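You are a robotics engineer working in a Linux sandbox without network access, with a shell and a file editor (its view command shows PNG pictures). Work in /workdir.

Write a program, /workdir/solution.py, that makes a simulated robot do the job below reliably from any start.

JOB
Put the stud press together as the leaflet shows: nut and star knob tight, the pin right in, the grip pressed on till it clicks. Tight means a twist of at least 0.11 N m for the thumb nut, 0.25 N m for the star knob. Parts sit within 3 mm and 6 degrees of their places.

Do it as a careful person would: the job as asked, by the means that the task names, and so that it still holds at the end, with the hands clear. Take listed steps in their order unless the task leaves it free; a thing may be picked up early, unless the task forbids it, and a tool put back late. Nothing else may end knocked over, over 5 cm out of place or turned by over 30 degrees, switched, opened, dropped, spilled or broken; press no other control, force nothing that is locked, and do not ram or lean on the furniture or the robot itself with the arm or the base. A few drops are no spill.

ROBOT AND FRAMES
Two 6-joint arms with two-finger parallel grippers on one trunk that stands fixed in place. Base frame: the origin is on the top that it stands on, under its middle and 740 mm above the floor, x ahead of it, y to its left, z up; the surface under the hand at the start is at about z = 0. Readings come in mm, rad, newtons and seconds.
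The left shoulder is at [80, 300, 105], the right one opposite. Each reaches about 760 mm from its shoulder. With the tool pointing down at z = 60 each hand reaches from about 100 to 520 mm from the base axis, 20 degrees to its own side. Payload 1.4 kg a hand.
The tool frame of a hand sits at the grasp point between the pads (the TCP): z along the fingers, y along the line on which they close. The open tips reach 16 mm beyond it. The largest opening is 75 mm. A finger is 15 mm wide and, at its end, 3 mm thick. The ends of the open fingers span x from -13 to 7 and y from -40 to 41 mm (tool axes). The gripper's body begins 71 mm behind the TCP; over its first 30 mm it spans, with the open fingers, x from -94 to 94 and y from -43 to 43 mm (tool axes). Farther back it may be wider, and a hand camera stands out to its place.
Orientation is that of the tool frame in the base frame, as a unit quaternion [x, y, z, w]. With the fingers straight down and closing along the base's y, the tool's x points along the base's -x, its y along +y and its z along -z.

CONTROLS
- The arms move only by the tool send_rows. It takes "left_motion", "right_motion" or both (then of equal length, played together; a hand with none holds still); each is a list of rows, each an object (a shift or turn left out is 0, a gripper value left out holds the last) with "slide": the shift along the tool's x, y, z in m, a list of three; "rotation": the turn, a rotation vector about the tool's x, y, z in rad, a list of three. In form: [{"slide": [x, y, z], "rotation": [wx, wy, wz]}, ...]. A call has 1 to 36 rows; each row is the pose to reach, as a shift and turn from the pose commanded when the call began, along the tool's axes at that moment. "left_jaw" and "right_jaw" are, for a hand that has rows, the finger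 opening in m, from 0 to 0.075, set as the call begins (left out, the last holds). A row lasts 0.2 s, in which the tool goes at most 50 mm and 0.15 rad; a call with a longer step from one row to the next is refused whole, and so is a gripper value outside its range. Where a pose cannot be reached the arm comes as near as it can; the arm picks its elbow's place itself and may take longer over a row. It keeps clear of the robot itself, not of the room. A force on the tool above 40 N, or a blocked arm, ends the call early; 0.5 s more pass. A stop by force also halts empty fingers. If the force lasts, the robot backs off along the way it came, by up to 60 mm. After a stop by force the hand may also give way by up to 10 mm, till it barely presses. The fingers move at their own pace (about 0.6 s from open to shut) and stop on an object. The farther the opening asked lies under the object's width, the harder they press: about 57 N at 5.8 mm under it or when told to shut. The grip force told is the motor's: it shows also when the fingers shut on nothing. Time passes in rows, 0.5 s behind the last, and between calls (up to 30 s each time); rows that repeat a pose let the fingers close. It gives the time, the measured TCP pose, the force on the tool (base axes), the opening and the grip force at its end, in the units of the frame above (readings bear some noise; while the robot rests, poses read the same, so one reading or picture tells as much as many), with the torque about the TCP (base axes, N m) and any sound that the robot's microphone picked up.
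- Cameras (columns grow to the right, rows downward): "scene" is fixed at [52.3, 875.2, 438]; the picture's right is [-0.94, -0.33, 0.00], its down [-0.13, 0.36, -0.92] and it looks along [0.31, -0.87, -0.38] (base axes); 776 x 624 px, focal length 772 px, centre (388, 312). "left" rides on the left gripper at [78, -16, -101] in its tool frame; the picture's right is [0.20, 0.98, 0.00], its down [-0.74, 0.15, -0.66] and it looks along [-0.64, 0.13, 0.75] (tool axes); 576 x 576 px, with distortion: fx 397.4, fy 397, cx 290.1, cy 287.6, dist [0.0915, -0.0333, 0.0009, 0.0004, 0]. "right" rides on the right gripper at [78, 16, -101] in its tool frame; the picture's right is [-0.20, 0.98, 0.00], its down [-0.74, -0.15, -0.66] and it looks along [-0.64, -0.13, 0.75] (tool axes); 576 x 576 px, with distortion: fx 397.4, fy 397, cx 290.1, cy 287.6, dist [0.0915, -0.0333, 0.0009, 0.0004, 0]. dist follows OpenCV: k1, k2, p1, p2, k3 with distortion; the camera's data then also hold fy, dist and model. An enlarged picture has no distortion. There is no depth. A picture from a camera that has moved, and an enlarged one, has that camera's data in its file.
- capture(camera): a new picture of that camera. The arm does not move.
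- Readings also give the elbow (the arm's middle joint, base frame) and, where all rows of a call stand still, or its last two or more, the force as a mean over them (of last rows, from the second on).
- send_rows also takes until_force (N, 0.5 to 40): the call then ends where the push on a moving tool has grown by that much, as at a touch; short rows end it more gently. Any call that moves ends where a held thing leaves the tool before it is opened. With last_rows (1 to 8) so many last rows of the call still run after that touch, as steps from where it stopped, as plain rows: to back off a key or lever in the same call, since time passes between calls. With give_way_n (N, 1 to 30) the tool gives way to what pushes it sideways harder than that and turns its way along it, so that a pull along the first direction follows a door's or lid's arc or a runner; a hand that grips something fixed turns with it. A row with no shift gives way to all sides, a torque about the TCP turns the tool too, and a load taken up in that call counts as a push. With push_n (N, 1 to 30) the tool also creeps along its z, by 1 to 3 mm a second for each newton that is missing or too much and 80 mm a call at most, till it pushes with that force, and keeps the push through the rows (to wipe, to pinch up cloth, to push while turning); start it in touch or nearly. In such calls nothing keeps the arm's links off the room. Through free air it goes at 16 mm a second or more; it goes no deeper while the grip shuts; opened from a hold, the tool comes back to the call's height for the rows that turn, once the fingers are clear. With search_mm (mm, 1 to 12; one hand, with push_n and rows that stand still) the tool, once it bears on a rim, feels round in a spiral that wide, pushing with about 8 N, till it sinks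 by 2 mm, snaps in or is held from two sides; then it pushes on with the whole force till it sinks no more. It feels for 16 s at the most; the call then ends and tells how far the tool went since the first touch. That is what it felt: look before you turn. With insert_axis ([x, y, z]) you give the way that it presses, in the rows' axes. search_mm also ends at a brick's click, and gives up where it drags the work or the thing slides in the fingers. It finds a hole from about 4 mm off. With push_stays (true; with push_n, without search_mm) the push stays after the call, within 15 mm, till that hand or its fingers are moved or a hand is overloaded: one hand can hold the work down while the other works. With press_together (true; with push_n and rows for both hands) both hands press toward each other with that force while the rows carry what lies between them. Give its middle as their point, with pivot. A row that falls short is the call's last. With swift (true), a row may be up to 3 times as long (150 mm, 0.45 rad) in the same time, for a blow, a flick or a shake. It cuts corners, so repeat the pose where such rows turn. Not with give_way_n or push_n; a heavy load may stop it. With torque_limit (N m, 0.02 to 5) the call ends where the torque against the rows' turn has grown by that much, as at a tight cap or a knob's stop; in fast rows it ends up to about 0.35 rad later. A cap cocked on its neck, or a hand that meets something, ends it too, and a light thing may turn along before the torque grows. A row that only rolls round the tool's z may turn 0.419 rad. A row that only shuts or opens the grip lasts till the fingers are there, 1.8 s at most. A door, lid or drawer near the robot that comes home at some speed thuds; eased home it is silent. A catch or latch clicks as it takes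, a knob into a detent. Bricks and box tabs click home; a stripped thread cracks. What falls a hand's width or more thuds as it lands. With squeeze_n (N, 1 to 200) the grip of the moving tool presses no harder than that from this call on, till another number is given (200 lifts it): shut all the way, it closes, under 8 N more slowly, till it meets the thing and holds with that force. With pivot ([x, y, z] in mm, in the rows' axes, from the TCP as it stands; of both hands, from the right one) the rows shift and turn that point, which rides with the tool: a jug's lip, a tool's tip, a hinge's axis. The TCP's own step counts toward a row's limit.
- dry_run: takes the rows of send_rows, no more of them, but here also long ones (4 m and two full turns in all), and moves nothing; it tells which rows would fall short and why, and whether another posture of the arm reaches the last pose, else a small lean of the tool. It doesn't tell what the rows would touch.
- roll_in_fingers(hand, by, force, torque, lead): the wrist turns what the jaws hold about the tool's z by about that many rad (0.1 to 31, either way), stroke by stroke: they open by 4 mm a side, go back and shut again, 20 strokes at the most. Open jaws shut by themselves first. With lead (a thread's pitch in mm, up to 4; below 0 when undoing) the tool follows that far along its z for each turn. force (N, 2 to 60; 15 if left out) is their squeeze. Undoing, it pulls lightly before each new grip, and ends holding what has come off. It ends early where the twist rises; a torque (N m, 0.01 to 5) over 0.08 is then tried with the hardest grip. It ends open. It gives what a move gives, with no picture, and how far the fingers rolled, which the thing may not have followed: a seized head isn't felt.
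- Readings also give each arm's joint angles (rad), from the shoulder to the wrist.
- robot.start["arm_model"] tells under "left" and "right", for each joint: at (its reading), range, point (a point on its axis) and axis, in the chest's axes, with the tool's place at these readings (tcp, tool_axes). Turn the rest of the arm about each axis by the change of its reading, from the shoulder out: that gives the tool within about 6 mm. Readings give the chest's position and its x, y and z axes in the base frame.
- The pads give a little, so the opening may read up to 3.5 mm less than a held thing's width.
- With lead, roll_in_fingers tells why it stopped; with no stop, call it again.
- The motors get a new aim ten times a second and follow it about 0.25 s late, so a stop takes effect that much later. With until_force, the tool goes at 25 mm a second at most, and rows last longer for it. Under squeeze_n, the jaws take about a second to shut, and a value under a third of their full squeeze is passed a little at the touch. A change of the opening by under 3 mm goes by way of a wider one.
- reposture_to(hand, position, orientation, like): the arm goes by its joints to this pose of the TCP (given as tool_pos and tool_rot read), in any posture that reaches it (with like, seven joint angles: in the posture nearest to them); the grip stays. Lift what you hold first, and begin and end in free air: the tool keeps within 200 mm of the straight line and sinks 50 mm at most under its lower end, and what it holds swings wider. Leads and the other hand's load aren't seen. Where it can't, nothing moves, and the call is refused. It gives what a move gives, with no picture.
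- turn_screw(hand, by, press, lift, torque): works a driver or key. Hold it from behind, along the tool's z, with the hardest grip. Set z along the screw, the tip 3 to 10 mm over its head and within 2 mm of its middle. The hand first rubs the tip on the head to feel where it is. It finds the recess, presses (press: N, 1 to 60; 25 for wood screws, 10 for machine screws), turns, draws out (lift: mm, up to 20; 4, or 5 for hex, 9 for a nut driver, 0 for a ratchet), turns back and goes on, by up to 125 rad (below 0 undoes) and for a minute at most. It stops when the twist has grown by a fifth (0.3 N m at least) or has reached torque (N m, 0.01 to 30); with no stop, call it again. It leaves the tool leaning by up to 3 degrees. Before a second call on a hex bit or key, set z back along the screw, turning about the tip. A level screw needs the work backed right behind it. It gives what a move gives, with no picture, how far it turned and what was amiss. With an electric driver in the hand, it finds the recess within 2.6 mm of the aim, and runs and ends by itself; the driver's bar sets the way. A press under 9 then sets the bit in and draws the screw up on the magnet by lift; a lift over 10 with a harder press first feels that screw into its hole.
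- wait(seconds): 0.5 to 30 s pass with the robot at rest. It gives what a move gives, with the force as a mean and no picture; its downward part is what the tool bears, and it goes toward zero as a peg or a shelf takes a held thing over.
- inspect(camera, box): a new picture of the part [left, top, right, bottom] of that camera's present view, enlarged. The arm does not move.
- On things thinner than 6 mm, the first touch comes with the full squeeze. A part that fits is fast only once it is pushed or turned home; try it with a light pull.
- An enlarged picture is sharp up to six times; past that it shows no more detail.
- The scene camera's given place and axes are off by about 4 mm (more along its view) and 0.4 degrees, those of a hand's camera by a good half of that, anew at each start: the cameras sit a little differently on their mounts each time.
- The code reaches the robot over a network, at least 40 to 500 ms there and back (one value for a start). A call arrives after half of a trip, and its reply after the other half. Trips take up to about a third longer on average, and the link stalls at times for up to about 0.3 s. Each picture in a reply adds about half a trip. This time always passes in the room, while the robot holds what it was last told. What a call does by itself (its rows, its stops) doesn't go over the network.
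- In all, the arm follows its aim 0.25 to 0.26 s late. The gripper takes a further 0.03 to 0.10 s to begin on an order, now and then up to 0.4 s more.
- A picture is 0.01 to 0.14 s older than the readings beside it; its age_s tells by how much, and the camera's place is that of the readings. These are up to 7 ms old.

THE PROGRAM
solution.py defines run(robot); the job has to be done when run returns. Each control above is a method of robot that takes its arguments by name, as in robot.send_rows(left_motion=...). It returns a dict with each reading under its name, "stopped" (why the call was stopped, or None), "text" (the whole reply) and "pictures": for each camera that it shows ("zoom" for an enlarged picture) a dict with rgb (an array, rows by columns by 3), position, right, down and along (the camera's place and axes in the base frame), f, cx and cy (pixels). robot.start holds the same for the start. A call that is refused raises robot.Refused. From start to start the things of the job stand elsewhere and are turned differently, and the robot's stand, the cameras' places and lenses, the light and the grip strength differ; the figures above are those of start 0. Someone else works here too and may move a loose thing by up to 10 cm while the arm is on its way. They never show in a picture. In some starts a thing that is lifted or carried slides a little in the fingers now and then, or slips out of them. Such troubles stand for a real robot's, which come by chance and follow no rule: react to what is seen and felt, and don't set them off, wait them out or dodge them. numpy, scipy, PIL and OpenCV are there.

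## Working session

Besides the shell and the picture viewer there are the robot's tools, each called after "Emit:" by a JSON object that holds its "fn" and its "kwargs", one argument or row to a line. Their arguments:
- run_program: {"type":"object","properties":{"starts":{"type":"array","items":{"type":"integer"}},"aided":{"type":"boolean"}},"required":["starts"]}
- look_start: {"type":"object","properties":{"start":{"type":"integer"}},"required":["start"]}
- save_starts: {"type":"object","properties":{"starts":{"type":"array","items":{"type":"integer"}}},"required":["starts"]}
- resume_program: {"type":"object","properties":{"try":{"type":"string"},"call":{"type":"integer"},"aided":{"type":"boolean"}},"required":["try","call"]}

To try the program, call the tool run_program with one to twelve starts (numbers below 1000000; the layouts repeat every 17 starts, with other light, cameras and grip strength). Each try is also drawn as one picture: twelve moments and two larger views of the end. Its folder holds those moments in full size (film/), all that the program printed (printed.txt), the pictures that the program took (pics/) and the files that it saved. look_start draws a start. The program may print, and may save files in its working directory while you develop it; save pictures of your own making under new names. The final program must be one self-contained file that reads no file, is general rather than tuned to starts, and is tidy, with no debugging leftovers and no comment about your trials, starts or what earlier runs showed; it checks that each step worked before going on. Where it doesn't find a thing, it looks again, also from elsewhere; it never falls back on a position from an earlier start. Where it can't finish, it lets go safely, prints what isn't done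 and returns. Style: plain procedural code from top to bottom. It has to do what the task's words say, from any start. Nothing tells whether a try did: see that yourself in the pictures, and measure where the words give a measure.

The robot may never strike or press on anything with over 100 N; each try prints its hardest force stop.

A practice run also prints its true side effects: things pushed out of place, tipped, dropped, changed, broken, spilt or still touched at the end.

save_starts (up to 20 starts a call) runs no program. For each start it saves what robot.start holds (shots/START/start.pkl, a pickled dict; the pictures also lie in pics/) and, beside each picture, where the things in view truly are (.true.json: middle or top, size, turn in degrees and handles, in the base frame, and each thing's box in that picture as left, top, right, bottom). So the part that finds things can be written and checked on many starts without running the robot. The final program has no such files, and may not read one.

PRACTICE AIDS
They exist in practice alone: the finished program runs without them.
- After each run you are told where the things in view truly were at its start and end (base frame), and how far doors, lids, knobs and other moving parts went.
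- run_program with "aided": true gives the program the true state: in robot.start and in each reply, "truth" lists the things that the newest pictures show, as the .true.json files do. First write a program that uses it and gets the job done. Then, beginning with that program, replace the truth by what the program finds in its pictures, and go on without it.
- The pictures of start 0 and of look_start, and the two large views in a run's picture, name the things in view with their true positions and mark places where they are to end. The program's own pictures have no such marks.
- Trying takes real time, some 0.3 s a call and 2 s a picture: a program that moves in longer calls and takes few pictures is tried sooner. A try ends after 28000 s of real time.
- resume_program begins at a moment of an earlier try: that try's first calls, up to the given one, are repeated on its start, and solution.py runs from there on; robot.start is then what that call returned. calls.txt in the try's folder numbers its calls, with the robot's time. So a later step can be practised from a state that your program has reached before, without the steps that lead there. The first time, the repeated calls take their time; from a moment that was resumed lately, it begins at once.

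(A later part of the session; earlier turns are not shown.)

```bash
cd /workdir && cat src/10*.py src/11*.py
```

```text
# ---------------------------------------------------------------- looking

# Postures of the left arm, in degrees, that look over its half of the bench from high above anything on it.
SURVEY = np.array([
    (17, -52, 101, 95, 27, -49), (46, 2, 85, 84, 46, -111), (26, -8, 87, 97, 34, -113), (-29, 26, 59, 87, 56, -96),
    (-43, -14, 93, 95, 48, -49), (-41, 4, 79, 94, 54, -5), (-57, -13, 80, 97, 9, -45), (-36, -23, 92, 97, -18, -110),
    (-6, -17, 84, 97, -5, -112), (-50, -6, 99, 29, 14, -113), (-45, 34, 22, 94, 12, -45), (-47, 7, 66, 96, -19, 21),
    (-74, 4, 82, 97, -46, 100), (-46, 33, 27, 97, -6, 101), (-16, 5, 68, 97, -1, 110), (28, -27, 93, 97, 6, 104),
    (-14, -25, 102, 86, -31, 109), (-91, -44, 102, 92, -24, 93)]) * DEG


def look(cell, arm, points=None):
    """A picture from a hand's camera; with points, enlarged round them."""
    if points is None:
        picture = cell.robot.capture(camera=arm.name)["pictures"][arm.name]
    else:
        lens = cell.lenses[arm.name]
        lens.pose = camera_pose(arm, arm.joints)
        pixels, size = project(lens, points), lens.rgb.shape[0]
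        half = np.clip(np.ptp(pixels, axis=0).max() / 2 + 18, size / 12, size / 2)
        middle = np.clip((pixels.min(axis=0) + pixels.max(axis=0)) / 2, half, size - half)
        corners = [int(round(v)) for v in (*(middle - half), *(middle + half))]
        picture = cell.robot.inspect(camera=arm.name, box=corners)["pictures"]["zoom"]
    view = hand_view(arm, picture)
    arm.joints, arm.tool = view.joints, true_chain(arm, view.joints)[0]
    if arm.holds:
        arm.holds.pose = arm.tool @ arm.grasp
    other = cell.arms[OTHER[arm.name]]
    view.screens = hand_pieces(cell, arm, arm.tool, arm.gap)[:3] + hand_pieces(cell, other, other.tool, other.gap)
    return view


def viewpoint(cell, arm, points, screens, dislike):
    """Joint readings from which a hand's camera sees the points, or None. dislike rates the directions to the camera."""
    count, middle = 20000, points.mean(axis=0)
    away = RANDOM.uniform(175, 330, count) + 2 * norm(points - middle).max()
    spots = apply(arm.mount, unit(RANDOM.uniform([-0.3, -0.45, 1], [0.3, -0.3, 1], (count, 3))) * away[:, None])
    axes = Rotation.random(count, RANDOM).as_matrix()
    tools = pose(middle - (axes @ spots[..., None])[..., 0], axes)
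    joints = joints_for(arm, tools)
    costs = dislike(unit((tools @ arm.mount)[:, :3, 3] - middle)) + away / 500 + norm((joints - arm.joints) * JOINT_LEVER) / 2500
    order = np.argsort(costs)
    order = order[joint_room(joints[order]) > 0.08]
    space, lens, other = surroundings(cell, arm), cell.lenses[arm.name], cell.arms[OTHER[arm.name]]
    links = arm_balls(cell, other, other.joints[None], other.gap)[0, -10:]
    screens, best = screens + hand_pieces(cell, other, other.tool, other.gap), (np.inf, None)
    for k in order[:700]:
        if costs[k] > best[0]:
            break
        if clearance(cell, space, arm, joints[k], arm.gap, load_of(arm))[0] < 20:
            continue
        lens.pose = tools[k] @ arm.mount
        if (cdist(np.linspace(lens.pose[:3, 3], middle, 12), links[:, :3]) > links[:, 3]).all():
            seen = unblocked(lens, points, screens + hand_pieces(cell, arm, tools[k], arm.gap)[:3]).mean()
            if seen > 0.15 and costs[k] + 2 * (1 - seen) < best[0]:
                best = (costs[k] + 2 * (1 - seen), joints[k])
    return best[1]


def go_and_see(cell, arm, points, screens, dislike):
    """Takes a hand's camera to where it sees the points. Tells whether it got there."""
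    for _ in range(2):
        joints = viewpoint(cell, arm, points, screens, dislike)
        route = None if joints is None else find_route(cell, arm, joints, arm.gap)
        if route is not None:
            travel(cell, arm, joints, route=route)
            return True
    return False


def unlike(views, place):
    """A rating of directions that favours looking at a place from another side than these views did."""
    taken = [unit(view.pose[:3, 3] - place) for view in views]
    return lambda ways: sum(1.5 * (ways @ way) ** 2 for way in taken) + abs(ways[:, 2] - 0.6)


def nearer_first(cell, place):
    return sorted(cell.arms.values(), key=lambda arm: (arm.holds is not None, norm(arm.foot[:3, 3] - place)))


def look_round(cell, points, outline, count, screens, dislike=None):
    """Up to so many pictures of the points from different sides, by whichever hand can take them."""
    views, middle = [], points.mean(axis=0)
    for arm in nearer_first(cell, middle):
        while len(views) < count and not arm.stays:
            park(cell, cell.arms[OTHER[arm.name]])
            if not go_and_see(cell, arm, points, screens, dislike if dislike and not views else unlike(views, middle)):
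                break
            views.append(look(cell, arm, outline))
    return views


def screens_for(cell, thing):
    return [(other.shape, other.pose) for other in standing_things(cell, [thing.name])]


def outline_of(thing):
    return apply(thing.pose, thing.shape.bounds)


def sample_points(thing, place):
    """A few points on a thing's upper surfaces."""
    points = apply(place, thing.shape.skin[::len(thing.shape.skin) // 60])
    return points[points[:, 2] > np.percentile(points[:, 2], 35)]


def survey(cell):
    """Pictures of the whole bench from the free hands. Where there is no room, the arm is turned less far."""
    views = []
    for arm in cell.arms.values():
        park(cell, arm)
    for arm in [arm for arm in cell.arms.values() if not arm.holds]:
        side, space = SIDE[arm.name], surroundings(cell, arm)
        for posture in SURVEY:
            choices = posture * [(side * share, 1, 1, 1, side, side) for share in np.linspace(1, 0.3, 15)]
            for joints in choices[clearance(cell, space, arm, choices, arm.gap) > 18][:1]:
                travel(cell, arm, joints, 4.0)
                views.append(look(cell, arm))
        park(cell, arm)
    return views


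def search(cell, views):
    """Finds out from a survey which loose things still lie where they did, and where the others are."""
    for thing in standing_things(cell):
        if not thing.fitted and judge(cell, thing, thing.pose, views, 3.0)[0] < 0.5:
            thing.pose = None
    for thing in cell.things.values():
        thing.checked &= thing.pose is not None
    note_clutter(cell, views, hunt(cell, views, WORKSPACE, [0]))


def look_closely(cell, thing, count):
    """Fits a thing in enlarged pictures, a round one either way round. Tells whether it is there."""
    guesses, dislike = [thing.pose], None
    if len(thing.turns) == ROUND:
        guesses.append(thing.pose @ pose(2 * thing.shape.bounds.mean(axis=0)) @ turn(X, np.pi))
    if thing.shape.wire:
        guesses = max(guesses, key=lambda guess: guess[2, 2]) @ thing.turns[::3]
    if thing.name == "grip":
        dislike = lambda ways: -3 * abs(ways @ thing.pose[:3, 2])
    views = look_round(cell, sample_points(thing, thing.pose), outline_of(thing), count, screens_for(cell, thing), dislike)
    sights = sights_of(cell, thing, views)
    match, place = max((fit_resting(thing, guess, sights, reaches) for guess in guesses
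                        for reaches in ((4.0, 1.5, 0.8), (1.5, 0.8))), key=lambda find: find[0])
    log(' close', thing.name, len(views), 'match', match, difference(place, thing.pose) / [1, 1, 1, DEG, DEG, DEG], place[:3, 3])  #DEV
    show(cell, 'close', sights, thing, place)  #DEV
    if views:
        thing.pose, thing.match = place if match > 0.35 else None, match
    return thing.pose is not None


def locate(cell, thing):
    """Makes sure of where a thing is; if it is not there, looks the whole bench over."""
    for _ in range(3):
        if thing.pose is None:
            search(cell, survey(cell))
        if thing.pose is not None and (thing.checked or look_closely(cell, thing, 2 if thing.name in STEPS else 4)):
            thing.checked = True
            return
    raise Trouble(f"the {thing.name} is nowhere to be seen")
# ---------------------------------------------------------------- the steps, and choosing grasps for them

def new_step(title, host, seat, way, depth, hands=HANDS, caught=2.5, push=6.0, twist=0.0, pitch=0.0):
    """A part's place on its host, the way out of it, how far along that way it first meets the press and from where on
    it counts as caught, and the hardest push. A part with a thread also has the twist to tighten it with and its pitch.
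    """
    return Record(**locals())


STEPS = {
    "die": new_step("the lower die in the base", "base", pose([BORE_X, 0, BED - 10]), Z, 10),
    "guide": new_step("the edge guide on its stud", "base", pose([STUD_X, 0, BED]), Z, 13, caught=1.3),
    "nut": new_step("the thumb nut tight", "base", pose([STUD_X, 0, BED + 4]), Z, 9,
                    caught=7.0, push=3, twist=0.2, pitch=1.0),
    "head": new_step("the head on the column", "base", pose([0, 0, SHOULDER]), Z, 39.5, push=9),
    "knob": new_step("the star knob tight", "base", pose([0, 0, SHOULDER + HEAD_HEIGHT]), Z, 11,
                     caught=9.0, push=3, twist=0.4, pitch=1.25),
    "spring": new_step("the spring over the bore", "head", pose([BORE_X, 0, HEAD_HEIGHT]), Z, 0),
    "ram": new_step("the ram through the spring", "head", pose([BORE_X, 0, HEAD_HEIGHT - 74]), Z, 100),
    "lever": new_step("the lever in its fork", "head", pose([PIVOT_X, 0, PIVOT_Z]) @ turn(Y, -11.5 * DEG), Z, 24,
                      ["right"], caught=4.0),
    "pin": new_step("the pin right in", "head", pose([PIVOT_X, 18.5, PIVOT_Z]) @ turn(X, np.pi / 2), -Y, 31,
                    ["left"], caught=9.0, push=12),
    "grip": new_step("the grip clicked on", "lever", pose([124.5, 0, 0]) @ turn(Y, np.pi / 2), X, 35.5, push=30),
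}
HOVER, BACK = 18.0, 36.0
SPARE, LEAVE = 14.0, 8.0
REGRASP_COST = 3.0


def seat_of(cell, thing):
    """A part's place and the way out of it, in the base frame."""
    step = STEPS[thing.name]
    host = cell.things[step.host].pose
    return host @ step.seat @ thing.spin, host[:3, :3] @ step.way


def off_seat(cell, thing):
    """How far a part is out of its place along the way, how far beside that line, and by what angle it is askew."""
    seat, way = seat_of(cell, thing)
    miss = difference(thing.pose, seat)
    askew = norm(miss[3:]) if len(thing.turns) == 1 else angle_between(thing.pose[:3, 2], seat[:3, 2])
    return miss[:3] @ way, norm(np.cross(miss[:3], way)), askew


def lift_for(cell, thing):
    """The shift that frees a lying part of the press, its holder or its neighbours."""
    out, beside, askew = off_seat(cell, thing)
    if out < STEPS[thing.name].depth + 5 and beside < 10 and askew < 0.5:
        return seat_of(cell, thing)[1] * (STEPS[thing.name].depth + HOVER - out)
    low, block = apply(thing.pose, thing.shape.corners)[:, 2].min(), cell.things["block"].pose
    by_block = block is not None and norm((block - thing.pose)[:2, 3]) < 90
    return Z * (max(52 - low, 25) if by_block else 30)


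def handling_costs(cell, arm, space, tools, gaps, lead):
    """What it costs to take or leave a part with each of these tool poses; infinite where it can't be done.

    The open hand comes and goes along its own axis, the shut one along the lead.
    """
    flat, gaps = tools.reshape(-1, 4, 4), np.broadcast_to(gaps, tools.shape[:-2]).ravel()
    costs, left = np.full(len(flat), np.inf), np.flatnonzero(apply(flat, box((-94, 8), (-43, 43), [-70]))[..., 2].min(axis=1) > 8)
    room, free = np.full(len(flat), np.inf), np.full(len(flat), np.inf)
    stages = [flat, flat @ pose(-BACK * Z), shifted(flat, lead)]
    for stage in stages:
        room[left] = np.minimum(room[left], joint_room(joints_for(arm, stage[left])))
        left = left[room[left] > 0.025]
    for stage, extra in zip(stages, (0, 2, 1)):
        for first in range(0, len(left), 300):
            rows = left[first:first + 300]
            free[rows] = np.minimum(free[rows], clearance(cell, space, arm, joints_for(arm, stage[rows]), gaps[rows]) - extra)
        left = left[free[left] > -1.5]
    costs[left] = np.interp(free[left], [-1.5, 0.5, 6], [6, 1.4, 0]) + np.interp(room[left], [0.025, 0.07, 0.25], [5, 1.1, 0])
    return costs.reshape(tools.shape[:-2])


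def seat_options(cell, arm, thing, grasps):
    """For each grasp and each way that the part may be turned in its place: the cost of fitting it, and the tool pose."""
    step, (seat, way) = STEPS[thing.name], seat_of(cell, thing)
    turns = turn(Z, np.arange(0, 360, 15) * DEG) if step.twist else thing.turns
    tools = seat @ turns @ inverse(grasps.poses)[:, None]
    costs = np.full(tools.shape[:2], np.inf)
    if arm.name in step.hands:
        space = surroundings(cell, arm, [thing.name], True, cell.arms[OTHER[arm.name]].reserved)
        costs = handling_costs(cell, arm, space, tools, grasps.widths[:, None] + LEAVE, way * (step.depth + HOVER))
    if step.twist:
        sums = np.cumsum([np.roll(costs, k, axis=1) for k in range(9)], axis=0)
        costs = np.min([sums[k] / (k + 1) + 8 / k - 1 for k in range(2, 9)], axis=0)
    return costs + grasps.costs[:, None] + (1.5 if step.twist else 0.8) * angle_between(tools[..., :3, 2], -way) ** 2, tools


def lying_options(cell, arm, thing, grasps, places, lead):
    """For each lying pose and grasp: the cost of taking or leaving the part, turned in the best way, and the tool pose."""
    turns = thing.turns[::2] if len(thing.turns) == ROUND and len(places) * len(grasps.costs) > 500 else thing.turns
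    tools = places[:, None, None] @ turns @ inverse(grasps.poses)[:, None]
    level = abs(tools[..., 2, 1]) < 0.55
    gaps, costs = np.broadcast_to(grasps.widths[:, None] + SPARE, level.shape), np.full(level.shape, np.inf)
    costs[level] = handling_costs(cell, arm, surroundings(cell, arm, [thing.name], alone=True), tools[level], gaps[level], lead)
    costs += 6 * tools[..., 2, 1] ** 2 + 0.3 * angle_between(tools[..., :3, 2], -Z) ** 2 + 0.5 * grasps.costs[:, None]
    best = costs.argmin(axis=2)
    return costs.min(axis=2), tools[*np.indices(best.shape), best]


def free_places(cell, thing, count):
    """Poses in which the part could be put down on an empty stretch of the bench."""
    others = [apply(other.pose, other.shape.skin) for other in standing_things(cell, [thing.name])]
    taken = cKDTree(np.concatenate([cell.clutter, *others])[:, :2])
    now = thing.pose[2, :3] if len(thing.turns) == 1 else thing.pose[2, 2] * Z
    odds = np.array([3.0 if rest[2, 2] > 0.99 or rest[2, :3] @ now > 0.95 else 1.0 for rest in thing.rests])
    odds *= [rest[2, 2] < 0.99 or thing.name not in ("pin", "ram", "grip") for rest in thing.rests]
    places = []
    for k in RANDOM.choice(len(odds), count, p=odds / odds.sum()):
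        spots = RANDOM.uniform([170, -400], [480, 400], (40, 2))
        room = np.minimum(taken.query(spots)[0] - thing.shape.radius, 65)
        best = np.argmax(room - 0.06 * abs(spots[:, 1]))
        if room[best] > 15:
            places.append(pose([*spots[best], 0]) @ turn(Z, RANDOM.uniform(0, 2 * np.pi)) @ thing.rests[k])
    return np.array(places).reshape(-1, 4, 4)


def side_by_side(cell, giver, given, taken):
    """For each grasp of the giving hand, which grasps of the other leave room between the two."""
    def balls(arm, grasps, spare):
        pieces = hand_pieces(cell, arm, inverse(grasps.poses), grasps.widths + spare)
        return np.concatenate([placed_balls(frames, shape.balls[::2]) for shape, frames in pieces], axis=1)

    theirs, result = balls(cell.arms[OTHER[giver.name]], taken, SPARE), []
    for own in balls(giver, given, 0):
        away, nearest = cKDTree(own[:, :3]).query(theirs[..., :3], distance_upper_bound=70)
        result.append((away - np.r_[own[:, 3], 0][nearest] - theirs[..., 3]).min(axis=1) > 12)
    return np.array(result)


def make_plan(cell, thing, count):
    """For each hand and grasp, the cost of getting the part from there to its place.

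    On the way it may be put down in so many trial places and, if it is long, be handed over.
    """
    grasps, places = thing.grasps, free_places(cell, thing, count)
    values = {arm.name: seat_options(cell, arm, thing, grasps)[0].min(axis=1) for arm in cell.arms.values()}
    lying = {arm.name: lying_options(cell, arm, thing, grasps, places, 30 * Z)[0]
             + (np.inf if arm.holds and arm.holds is not thing else 0) for arm in cell.arms.values()}
    long = thing.shape.radius > 85 and all(arm.holds is thing or not arm.holds for arm in cell.arms.values())
    if long and thing.pairs is None:
        thing.pairs = side_by_side(cell, cell.arms["left"], grasps, grasps)
    for _ in range(4):
        onward = REGRASP_COST + np.minimum(*[(lying[hand] + values[hand]).min(axis=1) for hand in HANDS])
        for hand in HANDS:
            values[hand] = np.minimum(values[hand], (lying[hand] + onward[:, None]).min(axis=0, initial=np.inf))
            if long:
                passed = np.where(thing.pairs if hand == "left" else thing.pairs.T, values[OTHER[hand]], np.inf)
                values[hand] = np.minimum(values[hand], passed.min(axis=1) + grasps.costs + REGRASP_COST)
    return Record(values=values, places=places, onward=onward, long=long)


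def meeting_pose(cell, giver, grasp, width):
    """A pose of the held part, high in the air, at which the other hand can take it with this grasp; or None."""
    taker, count = cell.arms[OTHER[giver.name]], 6000
    places = pose(RANDOM.uniform([220, -200, 150], [450, 200, 380], (count, 3)), Rotation.random(count, RANDOM).as_matrix())
    places = places @ pose(-giver.holds.shape.middle)
    stages, room = pose(np.outer([0, -BACK], Z)), np.full(count, np.inf)
    for arm, held in ((giver, giver.grasp), (taker, grasp)):
        for stage in stages:
            room = np.minimum(room, joint_room(joints_for(arm, places @ inverse(held) @ stage)))
            places, room = places[room > 0.1], room[room > 0.1]
    spaces = [surroundings(cell, arm, [giver.holds.name], alone=True) for arm in (giver, taker)]
    for place in places[np.argsort(-room)][:60]:
        giving, taking = joints_for(giver, place @ inverse(giver.grasp) @ stages), joints_for(taker, place @ inverse(grasp) @ stages)
        between = new_space(np.zeros((1, 3)), arm_balls(cell, giver, giving, giver.width + SPARE).reshape(-1, 4), cell.walls)
        if (clearance(cell, spaces[0], giver, giving, 75.0, load_of(giver)).min() > 21
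                and clearance(cell, spaces[1], taker, taking, 75.0).min() > 21
                and clearance(cell, between, taker, taking, width + SPARE).min() > 6):
            return place
    return None
```

```bash
cd /workdir && cat src/12*.py src/14*.py w/devlog.py
```

```text
# ---------------------------------------------------------------- taking, passing on and putting down


def held_screens(cell, without=None):
    return [(arm.holds.shape, arm.holds.pose) for arm in cell.arms.values() if arm.holds and arm.holds is not without]


def measure_grasp(cell, arm, views):
    """Finds how the part lies in the fingers; it may have slid or swung between the pads."""
    thing, axes = arm.holds, arm.tool[:3, :3]
    sights = [(view, screens + held_screens(cell, thing)) for view, screens in sights_of(cell, thing, views)]
    shifts, swings = ([2, 1, 2], [0.3, 4, 0.3]) if len(views) > 1 else ([1, 0.1, 1], [0.05, 3, 0.05])
    swings = axes * swings * DEG
    spread = np.block([[axes * shifts, np.cross(swings.T, (thing.pose - arm.tool)[:3, 3]).T], [np.zeros((3, 3)), swings]])
    match, place = refit(thing, sights, spread)
    log('  grasp', thing.name, len(views), 'match', match, difference(inverse(arm.tool) @ place, arm.grasp) / [1, 1, 1, DEG, DEG, DEG], 'gap', arm.gap)  #DEV
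    show(cell, 'grasp', sights, thing, place)  #DEV
    if match > 0.25:
        arm.grasp, thing.pose = inverse(arm.tool) @ place, place


def take_hold(cell, arm, thing, grasp, width):
    """From in front of a part: makes sure that it is still there, goes in and shuts the fingers on it."""
    giver = cell.arms[OTHER[arm.name]]
    settle(cell, arm, thing.pose @ inverse(grasp) @ pose(-BACK * Z), 1.5)
    views = [look(cell, each, outline_of(thing)) for each in (arm, giver) if each is arm or each.holds is thing]
    sights = sights_of(cell, thing, views)
    place = fit_shape(thing.shape, thing.pose, sights, loose(2, 1) if len(views) > 1 else loose(2, 1, 0.02, 0.01))
    match, length = edge_match(thing.shape, place, sights)
    log('  hover', thing.name, arm.name, 'match', match, length, difference(place, thing.pose) / [1, 1, 1, DEG, DEG, DEG])  #DEV
    show(cell, 'hover', sights, thing, place)  #DEV
    if match < 0.3 and length > 15:
        raise Trouble(f"the {thing.name} is no longer where it was")
    settle(cell, arm, place @ inverse(grasp) @ pose(-2 * Z), 1.0, 3)
    slide(cell, arm, place @ inverse(grasp))
    jaws(cell, arm, 0)
    log('  shut', arm.gap, 'of', width, arm.squeeze, difference(arm.tool, place @ inverse(grasp)) / [1, 1, 1, DEG, DEG, DEG])  #DEV
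    if not max(width - 6, 0.1 * width) < arm.gap < width + 3:
        back_off(cell, arm, width + SPARE)
        raise Trouble(f"the fingers missed the {thing.name}")
    arm.holds, arm.grasp, arm.width = thing, grasp, width


def back_off(cell, arm, gap):
    """Lets go and draws the hand back along its axis."""
    let_go(cell, arm, gap)
    slide(cell, arm, arm.tool @ pose(-BACK * Z))
    arm.came.append(arm.meant)


def pick_up(cell, arm, thing, tool, width):
    lift = lift_for(cell, thing)
    park(cell, cell.arms[OTHER[arm.name]])
    travel(cell, arm, joints_for(arm, tool @ pose(-BACK * Z)), width + SPARE)
    thing.checked = False
    take_hold(cell, arm, thing, inverse(tool) @ thing.pose, width)
    goal = shifted(arm.tool, lift)
    slide(cell, arm, goal, 3.0)
    arm.came.append(arm.meant)
    settle(cell, arm, goal, 3.0)
    measure_grasp(cell, arm, [look(cell, arm, outline_of(thing))])


def put_down(cell, arm, tool):
    """Sets the held part on the bench, with the hand in about this pose."""
    place = tool @ arm.grasp
    park(cell, cell.arms[OTHER[arm.name]])
    travel(cell, arm, joints_for(arm, shifted(tool, 30 * Z)))
    settle(cell, arm, shifted(tool, 20 * Z), 1.5)
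    measure_grasp(cell, arm, [look(cell, arm, outline_of(arm.holds))])
    settle(cell, arm, shifted(place, 5 * Z) @ inverse(arm.grasp), 1.0)
    slide(cell, arm, shifted(place, -2 * Z) @ inverse(arm.grasp), 1.5)
    thing = arm.holds
    back_off(cell, arm, arm.width + SPARE)
    thing.pose = place


def hand_over(cell, giver, place, grasp, width):
    taker, thing = cell.arms[OTHER[giver.name]], giver.holds
    park(cell, taker)
    travel(cell, giver, joints_for(giver, place @ inverse(giver.grasp)))
    measure_grasp(cell, giver, [look(cell, giver, outline_of(thing))])
    settle(cell, giver, place @ inverse(giver.grasp), 2.0)
    travel(cell, taker, joints_for(taker, thing.pose @ inverse(grasp) @ pose(-BACK * Z)), width + SPARE)
    take_hold(cell, taker, thing, grasp, width)
    taker.came.append(taker.meant)
    back_off(cell, giver, giver.width + SPARE)
    measure_grasp(cell, taker, [look(cell, arm, outline_of(thing)) for arm in (taker, giver)])


def holder_of(cell, thing):
    return next((arm for arm in cell.arms.values() if arm.holds is thing), None)


def present_grasp(arm):
    return Record(poses=arm.grasp[None], widths=np.array([arm.width]), costs=np.zeros(1))


def best_pick(cell, thing, plan):
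    """The cheapest way to pick a lying part up: its cost, the move and the move's arguments."""
    options = []
    for arm in cell.arms.values():
        if not arm.holds:
            costs, tools = lying_options(cell, arm, thing, thing.grasps, thing.pose[None], lift_for(cell, thing))
            k = np.argmin(costs[0] + plan.values[arm.name])
            options.append((costs[0, k] + plan.values[arm.name][k], pick_up, (arm, thing, tools[0, k], thing.grasps.widths[k])))
    return min(options, key=lambda option: option[0])


def best_carry(cell, arm, plan, haste):
    """The cheapest thing to do with a held part: its cost, the move (None: fit it) and the move's arguments."""
    thing, held = arm.holds, present_grasp(arm)
    costs, tools = seat_options(cell, arm, thing, held)
    options = [(costs.min() - haste, None, (arm, tools[0, costs.argmin()]))]
    if len(plan.places):
        costs, tools = lying_options(cell, arm, thing, held, plan.places, 30 * Z)
        k = np.argmin(costs[:, 0] + plan.onward)
        options.append((costs[k, 0] + plan.onward[k], put_down, (arm, tools[k, 0])))
    if plan.long:
        values = np.where(side_by_side(cell, arm, held, thing.grasps)[0], plan.values[OTHER[arm.name]] + REGRASP_COST, np.inf)
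        for k in np.argsort(values)[:40]:
            grasp, width = thing.grasps.poses[k], thing.grasps.widths[k]
            if values[k] < min(option[0] for option in options) and (place := meeting_pose(cell, arm, grasp, width)) is not None:
                options.append((values[k], hand_over, (arm, place, grasp, width)))
    return min(options, key=lambda option: option[0])


def fetch(cell, thing):
    """Gets a part into a grasp in which it can be fitted. Gives the arm, and the tool's pose with the part in place."""
    plan = make_plan(cell, thing, 0)
    for moves in range(9):
        arm = holder_of(cell, thing)
        if not arm:
            locate(cell, thing)
        for count in (24, 90, None):
            cost, move, arguments = best_carry(cell, arm, plan, 0.7 * moves) if arm else best_pick(cell, thing, plan)
            if count is None or cost < (np.inf if len(plan.places) else 11 if plan.long else 7):
                break
            plan = make_plan(cell, thing, count)
        log(' plan', thing.name, cost, move and move.__name__, arguments[0].name, len(plan.places))  #DEV
        if not np.isfinite(cost):
            break
        if move is None:
            return arguments
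        move(cell, *arguments)
    raise Trouble(f"no way was found to get the {thing.name} to its place")


def set_aside(cell, arm):
    """Puts what a hand holds on a free place of the bench."""
    places = free_places(cell, arm.holds, 400)
    costs, tools = lying_options(cell, arm, arm.holds, present_grasp(arm), places, 30 * Z)
    if not np.isfinite(costs.min(initial=np.inf)):
        raise Trouble(f"there is no place to put the {arm.holds.name} down")
    put_down(cell, arm, tools[costs.argmin(), 0])
# ---------------------------------------------------------------- the job

def new_cell(robot):
    """All that is known of the robot and the bench."""
    start, shapes = robot.start, {**hand_shapes(), **press_shapes()}
    cell = Record(robot=robot, arms={hand: new_arm(start, hand) for hand in HANDS}, shapes=shapes, bench={},
                  lenses={hand: new_view(start["pictures"][hand], hand) for hand in HANDS},
                  things={name: new_thing(shapes, name) for name in THINGS}, clutter=np.zeros((1, 3)),
                  walls=np.array([(0, -1, 0, -500.0)]), clicked=False)
    take_readings(cell, start)
    return cell


def get_bearings(cell):
    """Calibrates the arms, finds the things and measures the press's base."""
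    for arm in cell.arms.values():
        swing(cell, arm, np.array([0, -0.2, 1.26, 1.6, 0, 0]), jaw=4)
        swing(cell, arm, PARK)
    views = survey(cell)
    if not calibrate(cell, views):
        raise Trouble("the pictures of the bench do not agree")
    for view in views:
        arm = cell.arms[view.camera]
        view.screens = hand_pieces(cell, arm, true_chain(arm, view.joints)[0], view.gap)[:3]
    take_readings(cell, cell.robot.wait(seconds=0.5))
    keep(cell, 'survey', views)  #DEV
    search(cell, views)
    locate(cell, cell.things["base"])
    cell.things["base"].fitted = True


def run(robot):
    cell = resumed(robot)  #DEV
    if not cell:
        cell = new_cell(Counted(robot))
        get_bearings(cell)
    for name in PLAN:
        thing = cell.things[name]
        for attempt in range(2):
            if not thing.fitted:
                snapshot(cell, 'before ' + name)  #DEV
                try:
                    {"lever": fit_lever, "pin": fit_pin}.get(name, fit_part)(cell, thing)
                except Trouble as trouble:
                    log('TROUBLE', trouble)
                    print(trouble)
                    for arm in cell.arms.values():
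                        retreat(cell, arm)
        if not thing.fitted:
            return
    for arm in cell.arms.values():
        park(cell, arm)
import os as _os, time as _time, pickle as _pickle
np.set_printoptions(precision=2, suppress=True, linewidth=220)
_LOG = open('log.txt', 'w') if '/runs/' in _os.getcwd() else None
_T0 = _time.time()
def log(*a):
    a = [f'{x:.2f}' if isinstance(x, (float, np.floating)) else x for x in a]
    print(f'[{_time.time()-_T0:.0f}]', *a, file=_LOG, flush=True)
def overlay(view, items, screens=(), crop=None, size=480, col=(0,255,255)):
    im = view.rgb[..., ::-1].copy(); o=np.zeros(2); k=size/im.shape[0]
    if crop is not None:
        px=project(view,crop); h=np.ptp(px,axis=0).max()/2+10; c=(px.min(0)+px.max(0))/2; o=c-h; k=size/(2*h)
    else: o=o-.5+.5/k
    im=cv2.warpAffine(im,np.array([[k,0,-o[0]*k],[0,k,-o[1]*k]]),(size,size),flags=cv2.INTER_CUBIC)
    im=(255*(im/255)**.75).astype(np.uint8)
    for shape,place in items:
        e,out=seen_edges(view,shape,place,[s for s in list(screens)+list(items) if s[1] is not place])
        for p in np.round((project(view,apply(place,e[:,:3]))-o)*k).astype(int):
            if 0<=p[0]<size and 0<=p[1]<size: im[p[1]:p[1]+2,p[0]:p[0]+2]=col
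    return im[::-1,::-1].copy() if view.camera!='scene' else im
_N=[0]
def show(cell, tag, sights, thing, place):
    if _LOG is None or not sights: return
    _N[0]+=1; ims=[]
    for view,screens in sights:
        items=[(thing.shape,place)]
        if tag in('grasp','seated') and thing.name in STEPS:
            h=cell.things[STEPS[thing.name].host]
            if h.pose is not None: items.append((h.shape,h.pose))
        ims.append(overlay(view,items,screens,size=576))
    cv2.imwrite(f'{_N[0]:03d}_{tag}_{thing.name}.jpg',np.hstack(ims)); log('      pic',_N[0])
    vs=[]
    for v,s in sights:
        w=Record(**v.__dict__); w.shades=w.colours=None; w.rgb=cv2.imencode('.png',v.rgb)[1]
        names={id(x):n for n,x in cell.shapes.items()}; w.screens=[(names[id(a)],b) for a,b in s]; vs.append(w)
    _pickle.dump((thing.name,thing.pose,place,vs),open(f'{_N[0]:03d}.pkl','wb'))
class Counted:
    def __init__(s, robot, n=0): s.r=robot; s.n=n; s.start=robot.start; s.Refused=robot.Refused; s.t=0; s.f=open('replies.txt','w')
    def __getattr__(s, name):
        f=getattr(s.r,name)
        def call(**k):
            s.n+=1; r=f(**k); s.t=r.get('t',s.t)
            print('#',s.n,name,{a:(len(b) if 'motion' in a else b) for a,b in k.items()},'\n'+r['text'],file=s.f,flush=True)
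            for l in r['text'].splitlines():
                if any(w in l.lower() for w in ('sound','heard','click','thud','crack','microphone')): log('SOUND',s.n,l)
            return r
        return call
def keep(cell, tag, views):
    robot,cell.robot=cell.robot,None
    _pickle.dump((cell,views,None,{}),open(f'{tag}.pkl','wb')); cell.robot=robot
def snapshot(cell, tag):
    robot=cell.robot; r=robot.wait(seconds=0.5); cell.robot=None
    _pickle.dump((robot.n,cell),open(f'snap_{robot.n}.pkl','wb')); cell.robot=robot
    open('/workdir/w/snaps.txt','a').write(f"{_os.getcwd()}/snap_{robot.n}.pkl {r['t']} {sum(r['left_tool_pos'])+sum(r['right_tool_pos'])}\n")
    log('SNAP',tag,'call',robot.n,'t',r['t'],'cpu',_time.process_time())
def resumed(robot):
    S=robot.start
    if S['t']<1: return None
    rows=[l.split() for l in open('/workdir/w/snaps.txt')]
    f=min(rows,key=lambda r:abs(float(r[1])-S['t'])+abs(float(r[2])-sum(S['left_tool_pos'])-sum(S['right_tool_pos'])))
    n,cell=_pickle.load(open(f[0],'rb')); log('RESUMED',f,S['t']); cell.robot=Counted(robot,n); take_readings(cell,S)
    return cell
def record(arm):
    if _LOG: open('rec.txt','a').write(' '.join(map(str,[SIDE[arm.name],int(arm.holds is not None),*unchain(inverse(arm.foot)@arm.aim),*arm.motors,*arm.force,*arm.torque]))+'\n')
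```

```bash
cd /workdir && cat src/13*.py
```

```text
# ---------------------------------------------------------------- fitting parts

def anchor(cell, view, host):
    """Corrects a view's pose so that a fixed piece of the press lies in the picture where it is known to be."""
    axes, sights = view.pose[:3, :3], [(view, view.screens + screens_for(cell, host) + held_screens(cell))]
    found = fit_shape(host.shape, host.pose, sights, block_diag(axes * [1, 1, 0.1], 0.01 * DEG * axes), (3.0, 1.5, 0.7))
    match, length = edge_match(host.shape, found, sights)
    log('   anchor', view.camera, match, length, (found - host.pose)[:3, 3])  #DEV
    if match > 0.25 and length > 40:
        view.pose = host.pose @ inverse(found) @ view.pose
    return view


def seat_views(cell, thing, arms, middle, reach=42.0):
    """Enlarged pictures round a point of the press from these hands, made to agree with the part's host.

    The lever has play in its fork, so it is measured anew instead.
    """
    host = cell.things[STEPS[thing.name].host]
    reach *= 2 if host.name == "lever" else 1
    views = [look(cell, arm, middle + reach * np.r_[np.eye(3), -np.eye(3)]) for arm in arms]
    if host.name != "lever":
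        return [anchor(cell, view, host) for view in views]
    sights = [(view, screens + held_screens(cell)) for view, screens in sights_of(cell, host, views)]
    match, place = refit(host, sights, loose(0.3, 1.2, 0.2, 0.5))
    log('   lever', match, difference(place, host.pose) / [1, 1, 1, DEG, DEG, DEG])  #DEV
    if match > 0.25:
        host.pose = place
    return views


def post_watcher(cell, arm, thing):
    """Brings the other hand's camera to watch from the side as a held part is fitted. Gives the arms that can look."""
    step, watcher, (seat, way) = STEPS[thing.name], cell.arms[OTHER[arm.name]], seat_of(cell, thing)
    if watcher.stays:
        return [arm, watcher]
    mouth = seat[:3, 3] + way * (0 if thing.name == "lever" else step.depth)
    own = unit(np.cross(way, np.cross(camera_pose(arm, arm.joints)[:3, 3] - mouth, way)))
    points = mouth + np.outer(np.linspace(8, HOVER + 14, 40), way) + RANDOM.uniform(-7, 7, (40, 3))
    angles = np.linspace(*stroke_ends(cell, arm, thing), 6) if step.twist else np.zeros(1)
    tools = seat @ turn(Z, angles) @ inverse(arm.grasp)
    arm.booked = list(joints_for(arm, np.r_[tools, tools[:1] @ pose(-BACK * Z)]))
    posted = go_and_see(cell, watcher, points, screens_for(cell, thing), lambda ways: 2 * (ways @ own) ** 2 + 2 * abs(ways @ way - 0.3))
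    arm.booked = []
    return [arm, watcher] if posted else [arm]


def tool_at(cell, arm, out, aside=0.0):
    """The tool's pose with the held part so far out from its place."""
    seat, way = seat_of(cell, arm.holds)
    return shifted(seat, way * out + aside) @ inverse(arm.grasp)


def line_up(cell, arm, lookers, out, within):
    """Runs the held part up to so far out from its place, again and again till the cameras see it come there truly."""
    for attempt in range(8):
        trace(cell, arm, joints_for(arm, tool_at(cell, arm, out)) + arm.run_up)
        if attempt % 2:
            measure_grasp(cell, arm, seat_views(cell, arm.holds, lookers, arm.holds.pose[:3, 3]))
        miss = difference(tool_at(cell, arm, out) @ arm.grasp, arm.holds.pose)
        log('   line', miss / [1, 1, 1, DEG, DEG, DEG])  #DEV
        correct(arm, tool_at(cell, arm, out), 0.9 if norm(miss[:3]) > 0.8 else 0.7)
        if attempt and norm(miss[:3]) < within and norm(miss[3:]) < 1.0 * DEG:
            break


def feed_in(cell, arm, mouth, scatter):
    """Tries the held part in a mouth so far out from its place and, if it enters, feeds it on, pushing where it sticks.

    Gives how far it is still out.
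    """
    thing, (seat, way) = arm.holds, seat_of(cell, arm.holds)
    aside = np.cross(way, RANDOM.normal(size=3)) * scatter
    trace(cell, arm, joints_for(arm, tool_at(cell, arm, max(mouth - 4.5, -1.0), aside)) + arm.run_up)
    before, push = mouth, 0.0
    while True:
        miss = (thing.pose - seat)[:3, 3] - aside
        out = miss @ way
        log('   feed', push, out, difference(thing.pose, seat) / [1, 1, 1, DEG, DEG, DEG], aside, arm.force)  #DEV
        if push == 0:
            correct(arm, shifted(arm.tool, out * way - miss), 0.4)
        push = max(push - 3, 0) if out < before - 2 else push + 3
        if out < 0.6 and (cell.clicked or thing.name != "grip") or push > (STEPS[thing.name].push if out < mouth - 2 else 3 * (mouth > 0)):
            return out
        slide(cell, arm, tool_at(cell, arm, max(out - (2 if push else 7), -1.5), aside), 2.5, push=-push * way)
        before = out


def insert(cell, arm, tool):
    """Carries the held part to the press and puts it into its place. Gives the arms whose cameras see it."""
    thing, step = arm.holds, STEPS[arm.holds.name]
    thing.spin = inverse(cell.things[step.host].pose @ step.seat) @ tool @ arm.grasp
    hover = tool_at(cell, arm, step.depth + HOVER)
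    park(cell, cell.arms[OTHER[arm.name]])
    travel(cell, arm, joints_for(arm, hover))
    settle(cell, arm, hover, 2.0)
    lookers = post_watcher(cell, arm, thing)
    measure_grasp(cell, arm, [look(cell, each, outline_of(thing)) for each in lookers])
    snapshot(cell, 'hover ' + thing.name)  #DEV
    mouth = step.depth
    for attempt in range(18):
        if attempt % 3 == 0:
            arm.run_up = run_up(arm, tool_at(cell, arm, mouth), seat_of(cell, thing)[1])
            line_up(cell, arm, lookers, mouth + 3.5, 0.8)
        out = feed_in(cell, arm, mouth, min(0.12 * attempt, 0.7))
        if out < step.caught:
            return lookers
        mouth = out + 0.5 if 12 < out < mouth - 6 else mouth
    raise Trouble(f"the {thing.name} would not go in")


def inspect_seat(cell, thing, lookers):
    """Measures a part that was let go on the press. Tells whether it is there."""
    middle, reach = outline_of(thing).mean(axis=0), max(42.0, thing.shape.radius)
    sights = sights_of(cell, thing, seat_views(cell, thing, lookers, middle, reach))
    match, thing.pose = refit(thing, sights, loose(2, 15 if STEPS[thing.name].twist else 3, 2, 1))
    log('  seated', thing.name, 'match', match, np.array(off_seat(cell, thing)) / [1, 1, DEG], difference(thing.pose, seat_of(cell, thing)[0]) / [1, 1, 1, DEG, DEG, DEG])  #DEV
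    show(cell, 'seated', sights, thing, thing.pose)  #DEV
    return match > 0.3


def sits(cell, thing, within):
    """Whether a part is in line with its place and no farther out than this."""
    out, beside, askew = off_seat(cell, thing)
    return -2.5 < out < within and beside < 2.0 and askew < 5 * DEG


def stroke_gap(thing):
    return 2 * norm(thing.shape.corners[:, :2]).max() + LEAVE - 1


def stroke_ends(cell, arm, thing):
    """The angles between which the hand has room to turn a part on its thread."""
    angles, space = np.arange(-120, 121, 4) * DEG, surroundings(cell, arm, [thing.name], alone=True)
    joints = joints_for(arm, seat_of(cell, thing)[0] @ turn(Z, angles) @ inverse(arm.grasp))
    ease = np.minimum(50 * joint_room(joints) - 2, clearance(cell, space, arm, joints, stroke_gap(thing)))
    stretches = ndimage.label(ease >= min(ease[24:31].min(), 1.0))[0]
    low, high = angles[stretches == stretches[30]][[0, -1]]
    return low, min(high, low + 144 * DEG)


def screw_on(cell, arm, lookers):
    """Turns the held part down its thread stroke by stroke, till the wrist feels it tight.

    The fingers squeeze lightly, so that they slip before the thread comes to harm.
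    """
    thing, step, (seat, way) = arm.holds, STEPS[arm.holds.name], seat_of(cell, arm.holds)
    (low, high), grasp = stroke_ends(cell, arm, thing), shifted(arm.grasp, -Y * arm.grasp[1, 3])
    log('  strokes', low / DEG, high / DEG)  #DEV

    def sweep(start, end, waits, **options):
        angles = np.r_[[start] * waits, np.linspace(start, end, int(abs(end - start) / 0.12) + 2), end]
        trace(cell, arm, joints_for(arm, shifted(seat, way * max(out, 0)) @ turn(Z, angles) @ inverse(grasp)), **options)

    arm.holds, out, squeeze, twists = None, off_seat(cell, thing)[0], 13.0, []
    advance, turned = step.pitch * (high - low) / (2 * np.pi), 0.0
    for stroke in range(int((step.depth + 3) / advance)):
        sweep(high if stroke else 0.0, low, 0, push=-way * (3 if out > step.caught - 2.5 else 0))
        twists.append((arm.torque + np.cross((arm.tool - seat)[:3, 3], arm.force) / 1000) @ way)
        twist = twists[-1] - np.clip(np.median(twists), -0.03, 0.08)
        out, turned = out - advance, turned + high - low
        log('   turn', stroke, out, 'twist', twist, twists[-1], arm.force, arm.gap, arm.squeeze, (unchain(inverse(arm.foot) @ arm.aim) - arm.motors) / DEG)  #DEV
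        sweep(low, high, 3, jaw=stroke_gap(thing))
        if twist > step.twist or turned > 6:
            thing.pose = shifted(thing.pose, way * (max(out, 0) - off_seat(cell, thing)[0]))
            if not (inspect_seat(cell, thing, lookers) and sits(cell, thing, step.depth)):
                raise Trouble(f"the {thing.name} is not on its thread")
            out, turned = off_seat(cell, thing)[0], 0.0
            if twist > step.twist and out < 1.2:
                return
        if out < -0.3 or out < 1.2 and twist > 0.5 * step.twist:
            squeeze = min(1.25 * squeeze, 45)
        jaws(cell, arm, 0, squeeze)
        if abs(arm.gap - arm.width) > 5:
            raise Trouble(f"the {thing.name} is not on its thread")
    raise Trouble(f"the {thing.name} would not come tight")


def push_home(cell, arm, thing):
    """Presses on a part's end with the shut fingertips."""
    way, out = seat_of(cell, thing)[1], off_seat(cell, thing)[0]
    axes = Rotation.random(4000, RANDOM).as_matrix()
    axes = axes[axes[:, :, 2] @ way < -0.4]
    tools = pose(apply(seat_of(cell, thing)[0], Z * thing.shape.corners[:, 2].max()), axes) @ pose([-1.5, 0, -16])
    costs = handling_costs(cell, arm, surroundings(cell, arm, [thing.name]), tools, 0.0, (out + HOVER) * way)
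    if not np.isfinite(costs.min()):
        raise Trouble(f"the {thing.name} cannot be reached")
    tool = tools[np.argmin(costs + 3 * angle_between(axes[:, :, 2], -way))]
    travel(cell, arm, joints_for(arm, shifted(tool, (out + HOVER) * way)), 1.0)
    settle(cell, arm, shifted(tool, (out + 7) * way), 1.0)
    slide(cell, arm, shifted(tool, (out - 2) * way), 2.0)
    for push in (0.5, 1.0):
        slide(cell, arm, tool, 2.0, push=-way * push * STEPS[thing.name].push)
        log('   push', difference(arm.tool, tool)[:3], arm.force)  #DEV
    slide(cell, arm, shifted(tool, (out + HOVER) * way))


def fit_part(cell, thing):
    """Fetches a part, puts it in its place and makes sure that it sits there."""
    arm, tool = fetch(cell, thing)
    snapshot(cell, 'held ' + thing.name)  #DEV
    lookers = insert(cell, arm, tool)
    if STEPS[thing.name].twist:
        screw_on(cell, arm, lookers)
    back_off(cell, arm, max(arm.gap, arm.width + LEAVE))
    if not (inspect_seat(cell, thing, lookers) and sits(cell, thing, 1.6)):
        raise Trouble(f"the {thing.name} does not sit right")
    thing.fitted = True
    if thing.name == "knob":
        remeasure(cell, cell.things["head"])


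def remeasure(cell, thing):
    """Measures a fitted part from several sides, as others are to go onto it."""
    views = look_round(cell, sample_points(thing, thing.pose), outline_of(thing), 3, screens_for(cell, thing))
    views = [anchor(cell, view, cell.things[STEPS[thing.name].host]) for view in views]
    match, place = refit(thing, sights_of(cell, thing, views), loose(1.5, 2))
    log('  again', thing.name, match, difference(place, seat_of(cell, thing)[0]) / [1, 1, 1, DEG, DEG, DEG])  #DEV
    show(cell, 'seated', sights_of(cell, thing, views), thing, place)  #DEV
    if match > 0.3:
        thing.pose = place


def reserve_room(cell):
    """Chooses a posture for the hand with the pin that leaves the hand with the lever a good one too."""
    (left, right), lever, pin = cell.arms.values(), cell.things["lever"], cell.things["pin"]
    left.reserved, options = [], [(np.inf, [])]
    costs, tools = seat_options(cell, right, lever, lever.grasps)
    for k in np.argsort(costs[:, 0])[:40:5]:
        right.reserved = [joints_for(right, tools[k, 0])]
        pin_costs, pin_tools = seat_options(cell, left, pin, pin.grasps)
        tool = pin_tools.reshape(-1, 4, 4)[pin_costs.argmin()]
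        options.append((costs[k, 0] + pin_costs.min(), joints_for(left, shifted(tool, np.outer([0, 45], seat_of(cell, pin)[1])))))
    log('  reserve', [round(float(option[0]), 1) for option in options])  #DEV
    left.reserved, right.reserved = min(options, key=lambda option: option[0])[1], []


def fit_lever(cell, lever):
    """The lever would tip out of its fork, so the right hand goes on holding it there; the left has the pin ready."""
    (left, right), pin = cell.arms.values(), cell.things["pin"]
    if not holder_of(cell, lever):
        if not left.holds:
            locate(cell, pin)
            if lying_options(cell, left, pin, pin.grasps, pin.pose[None], lift_for(cell, pin))[0].min() > 4:
                fetch(cell, pin)
        if left.holds:
            set_aside(cell, left)
        reserve_room(cell)
    right.reserved = [joints_for(right, fetch(cell, lever)[1])]
    snapshot(cell, 'held lever')  #DEV
    fetch(cell, pin)
    snapshot(cell, 'held both')  #DEV
    lookers = insert(cell, *fetch(cell, lever))
    line_up(cell, right, lookers, 0.0, 0.45)
    right.stays = lever.fitted = True


def fit_pin(cell, pin):
    """Puts the pin through fork and lever, lets go of both, and presses the pin right in."""
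    (left, right), lever = cell.arms.values(), cell.things["lever"]
    if right.holds:
        insert(cell, *fetch(cell, pin))
        back_off(cell, left, left.width + LEAVE)
        back_off(cell, right, right.width + SPARE)
        left.reserved = right.reserved = []
    for attempt in range(4):
        views = look_round(cell, sample_points(pin, pin.pose), pin.pose[:3, 3] + 50 * np.r_[np.eye(3), -np.eye(3)], 2, screens_for(cell, pin))
        sights = sights_of(cell, pin, [anchor(cell, view, cell.things["head"]) for view in views])
        match, pin.pose = refit(pin, sights, loose(2, 1, 0.5))
        log('  pin', match, np.array(off_seat(cell, pin)) / [1, 1, DEG])  #DEV
        show(cell, 'seated', sights, pin, pin.pose)  #DEV
        if attempt and match > 0.3 and sits(cell, pin, 0.9):
            pin.fitted = True
            return remeasure(cell, lever)
        park(cell, right)
        push_home(cell, left, pin)
    raise Trouble("the pin would not go right in")
```

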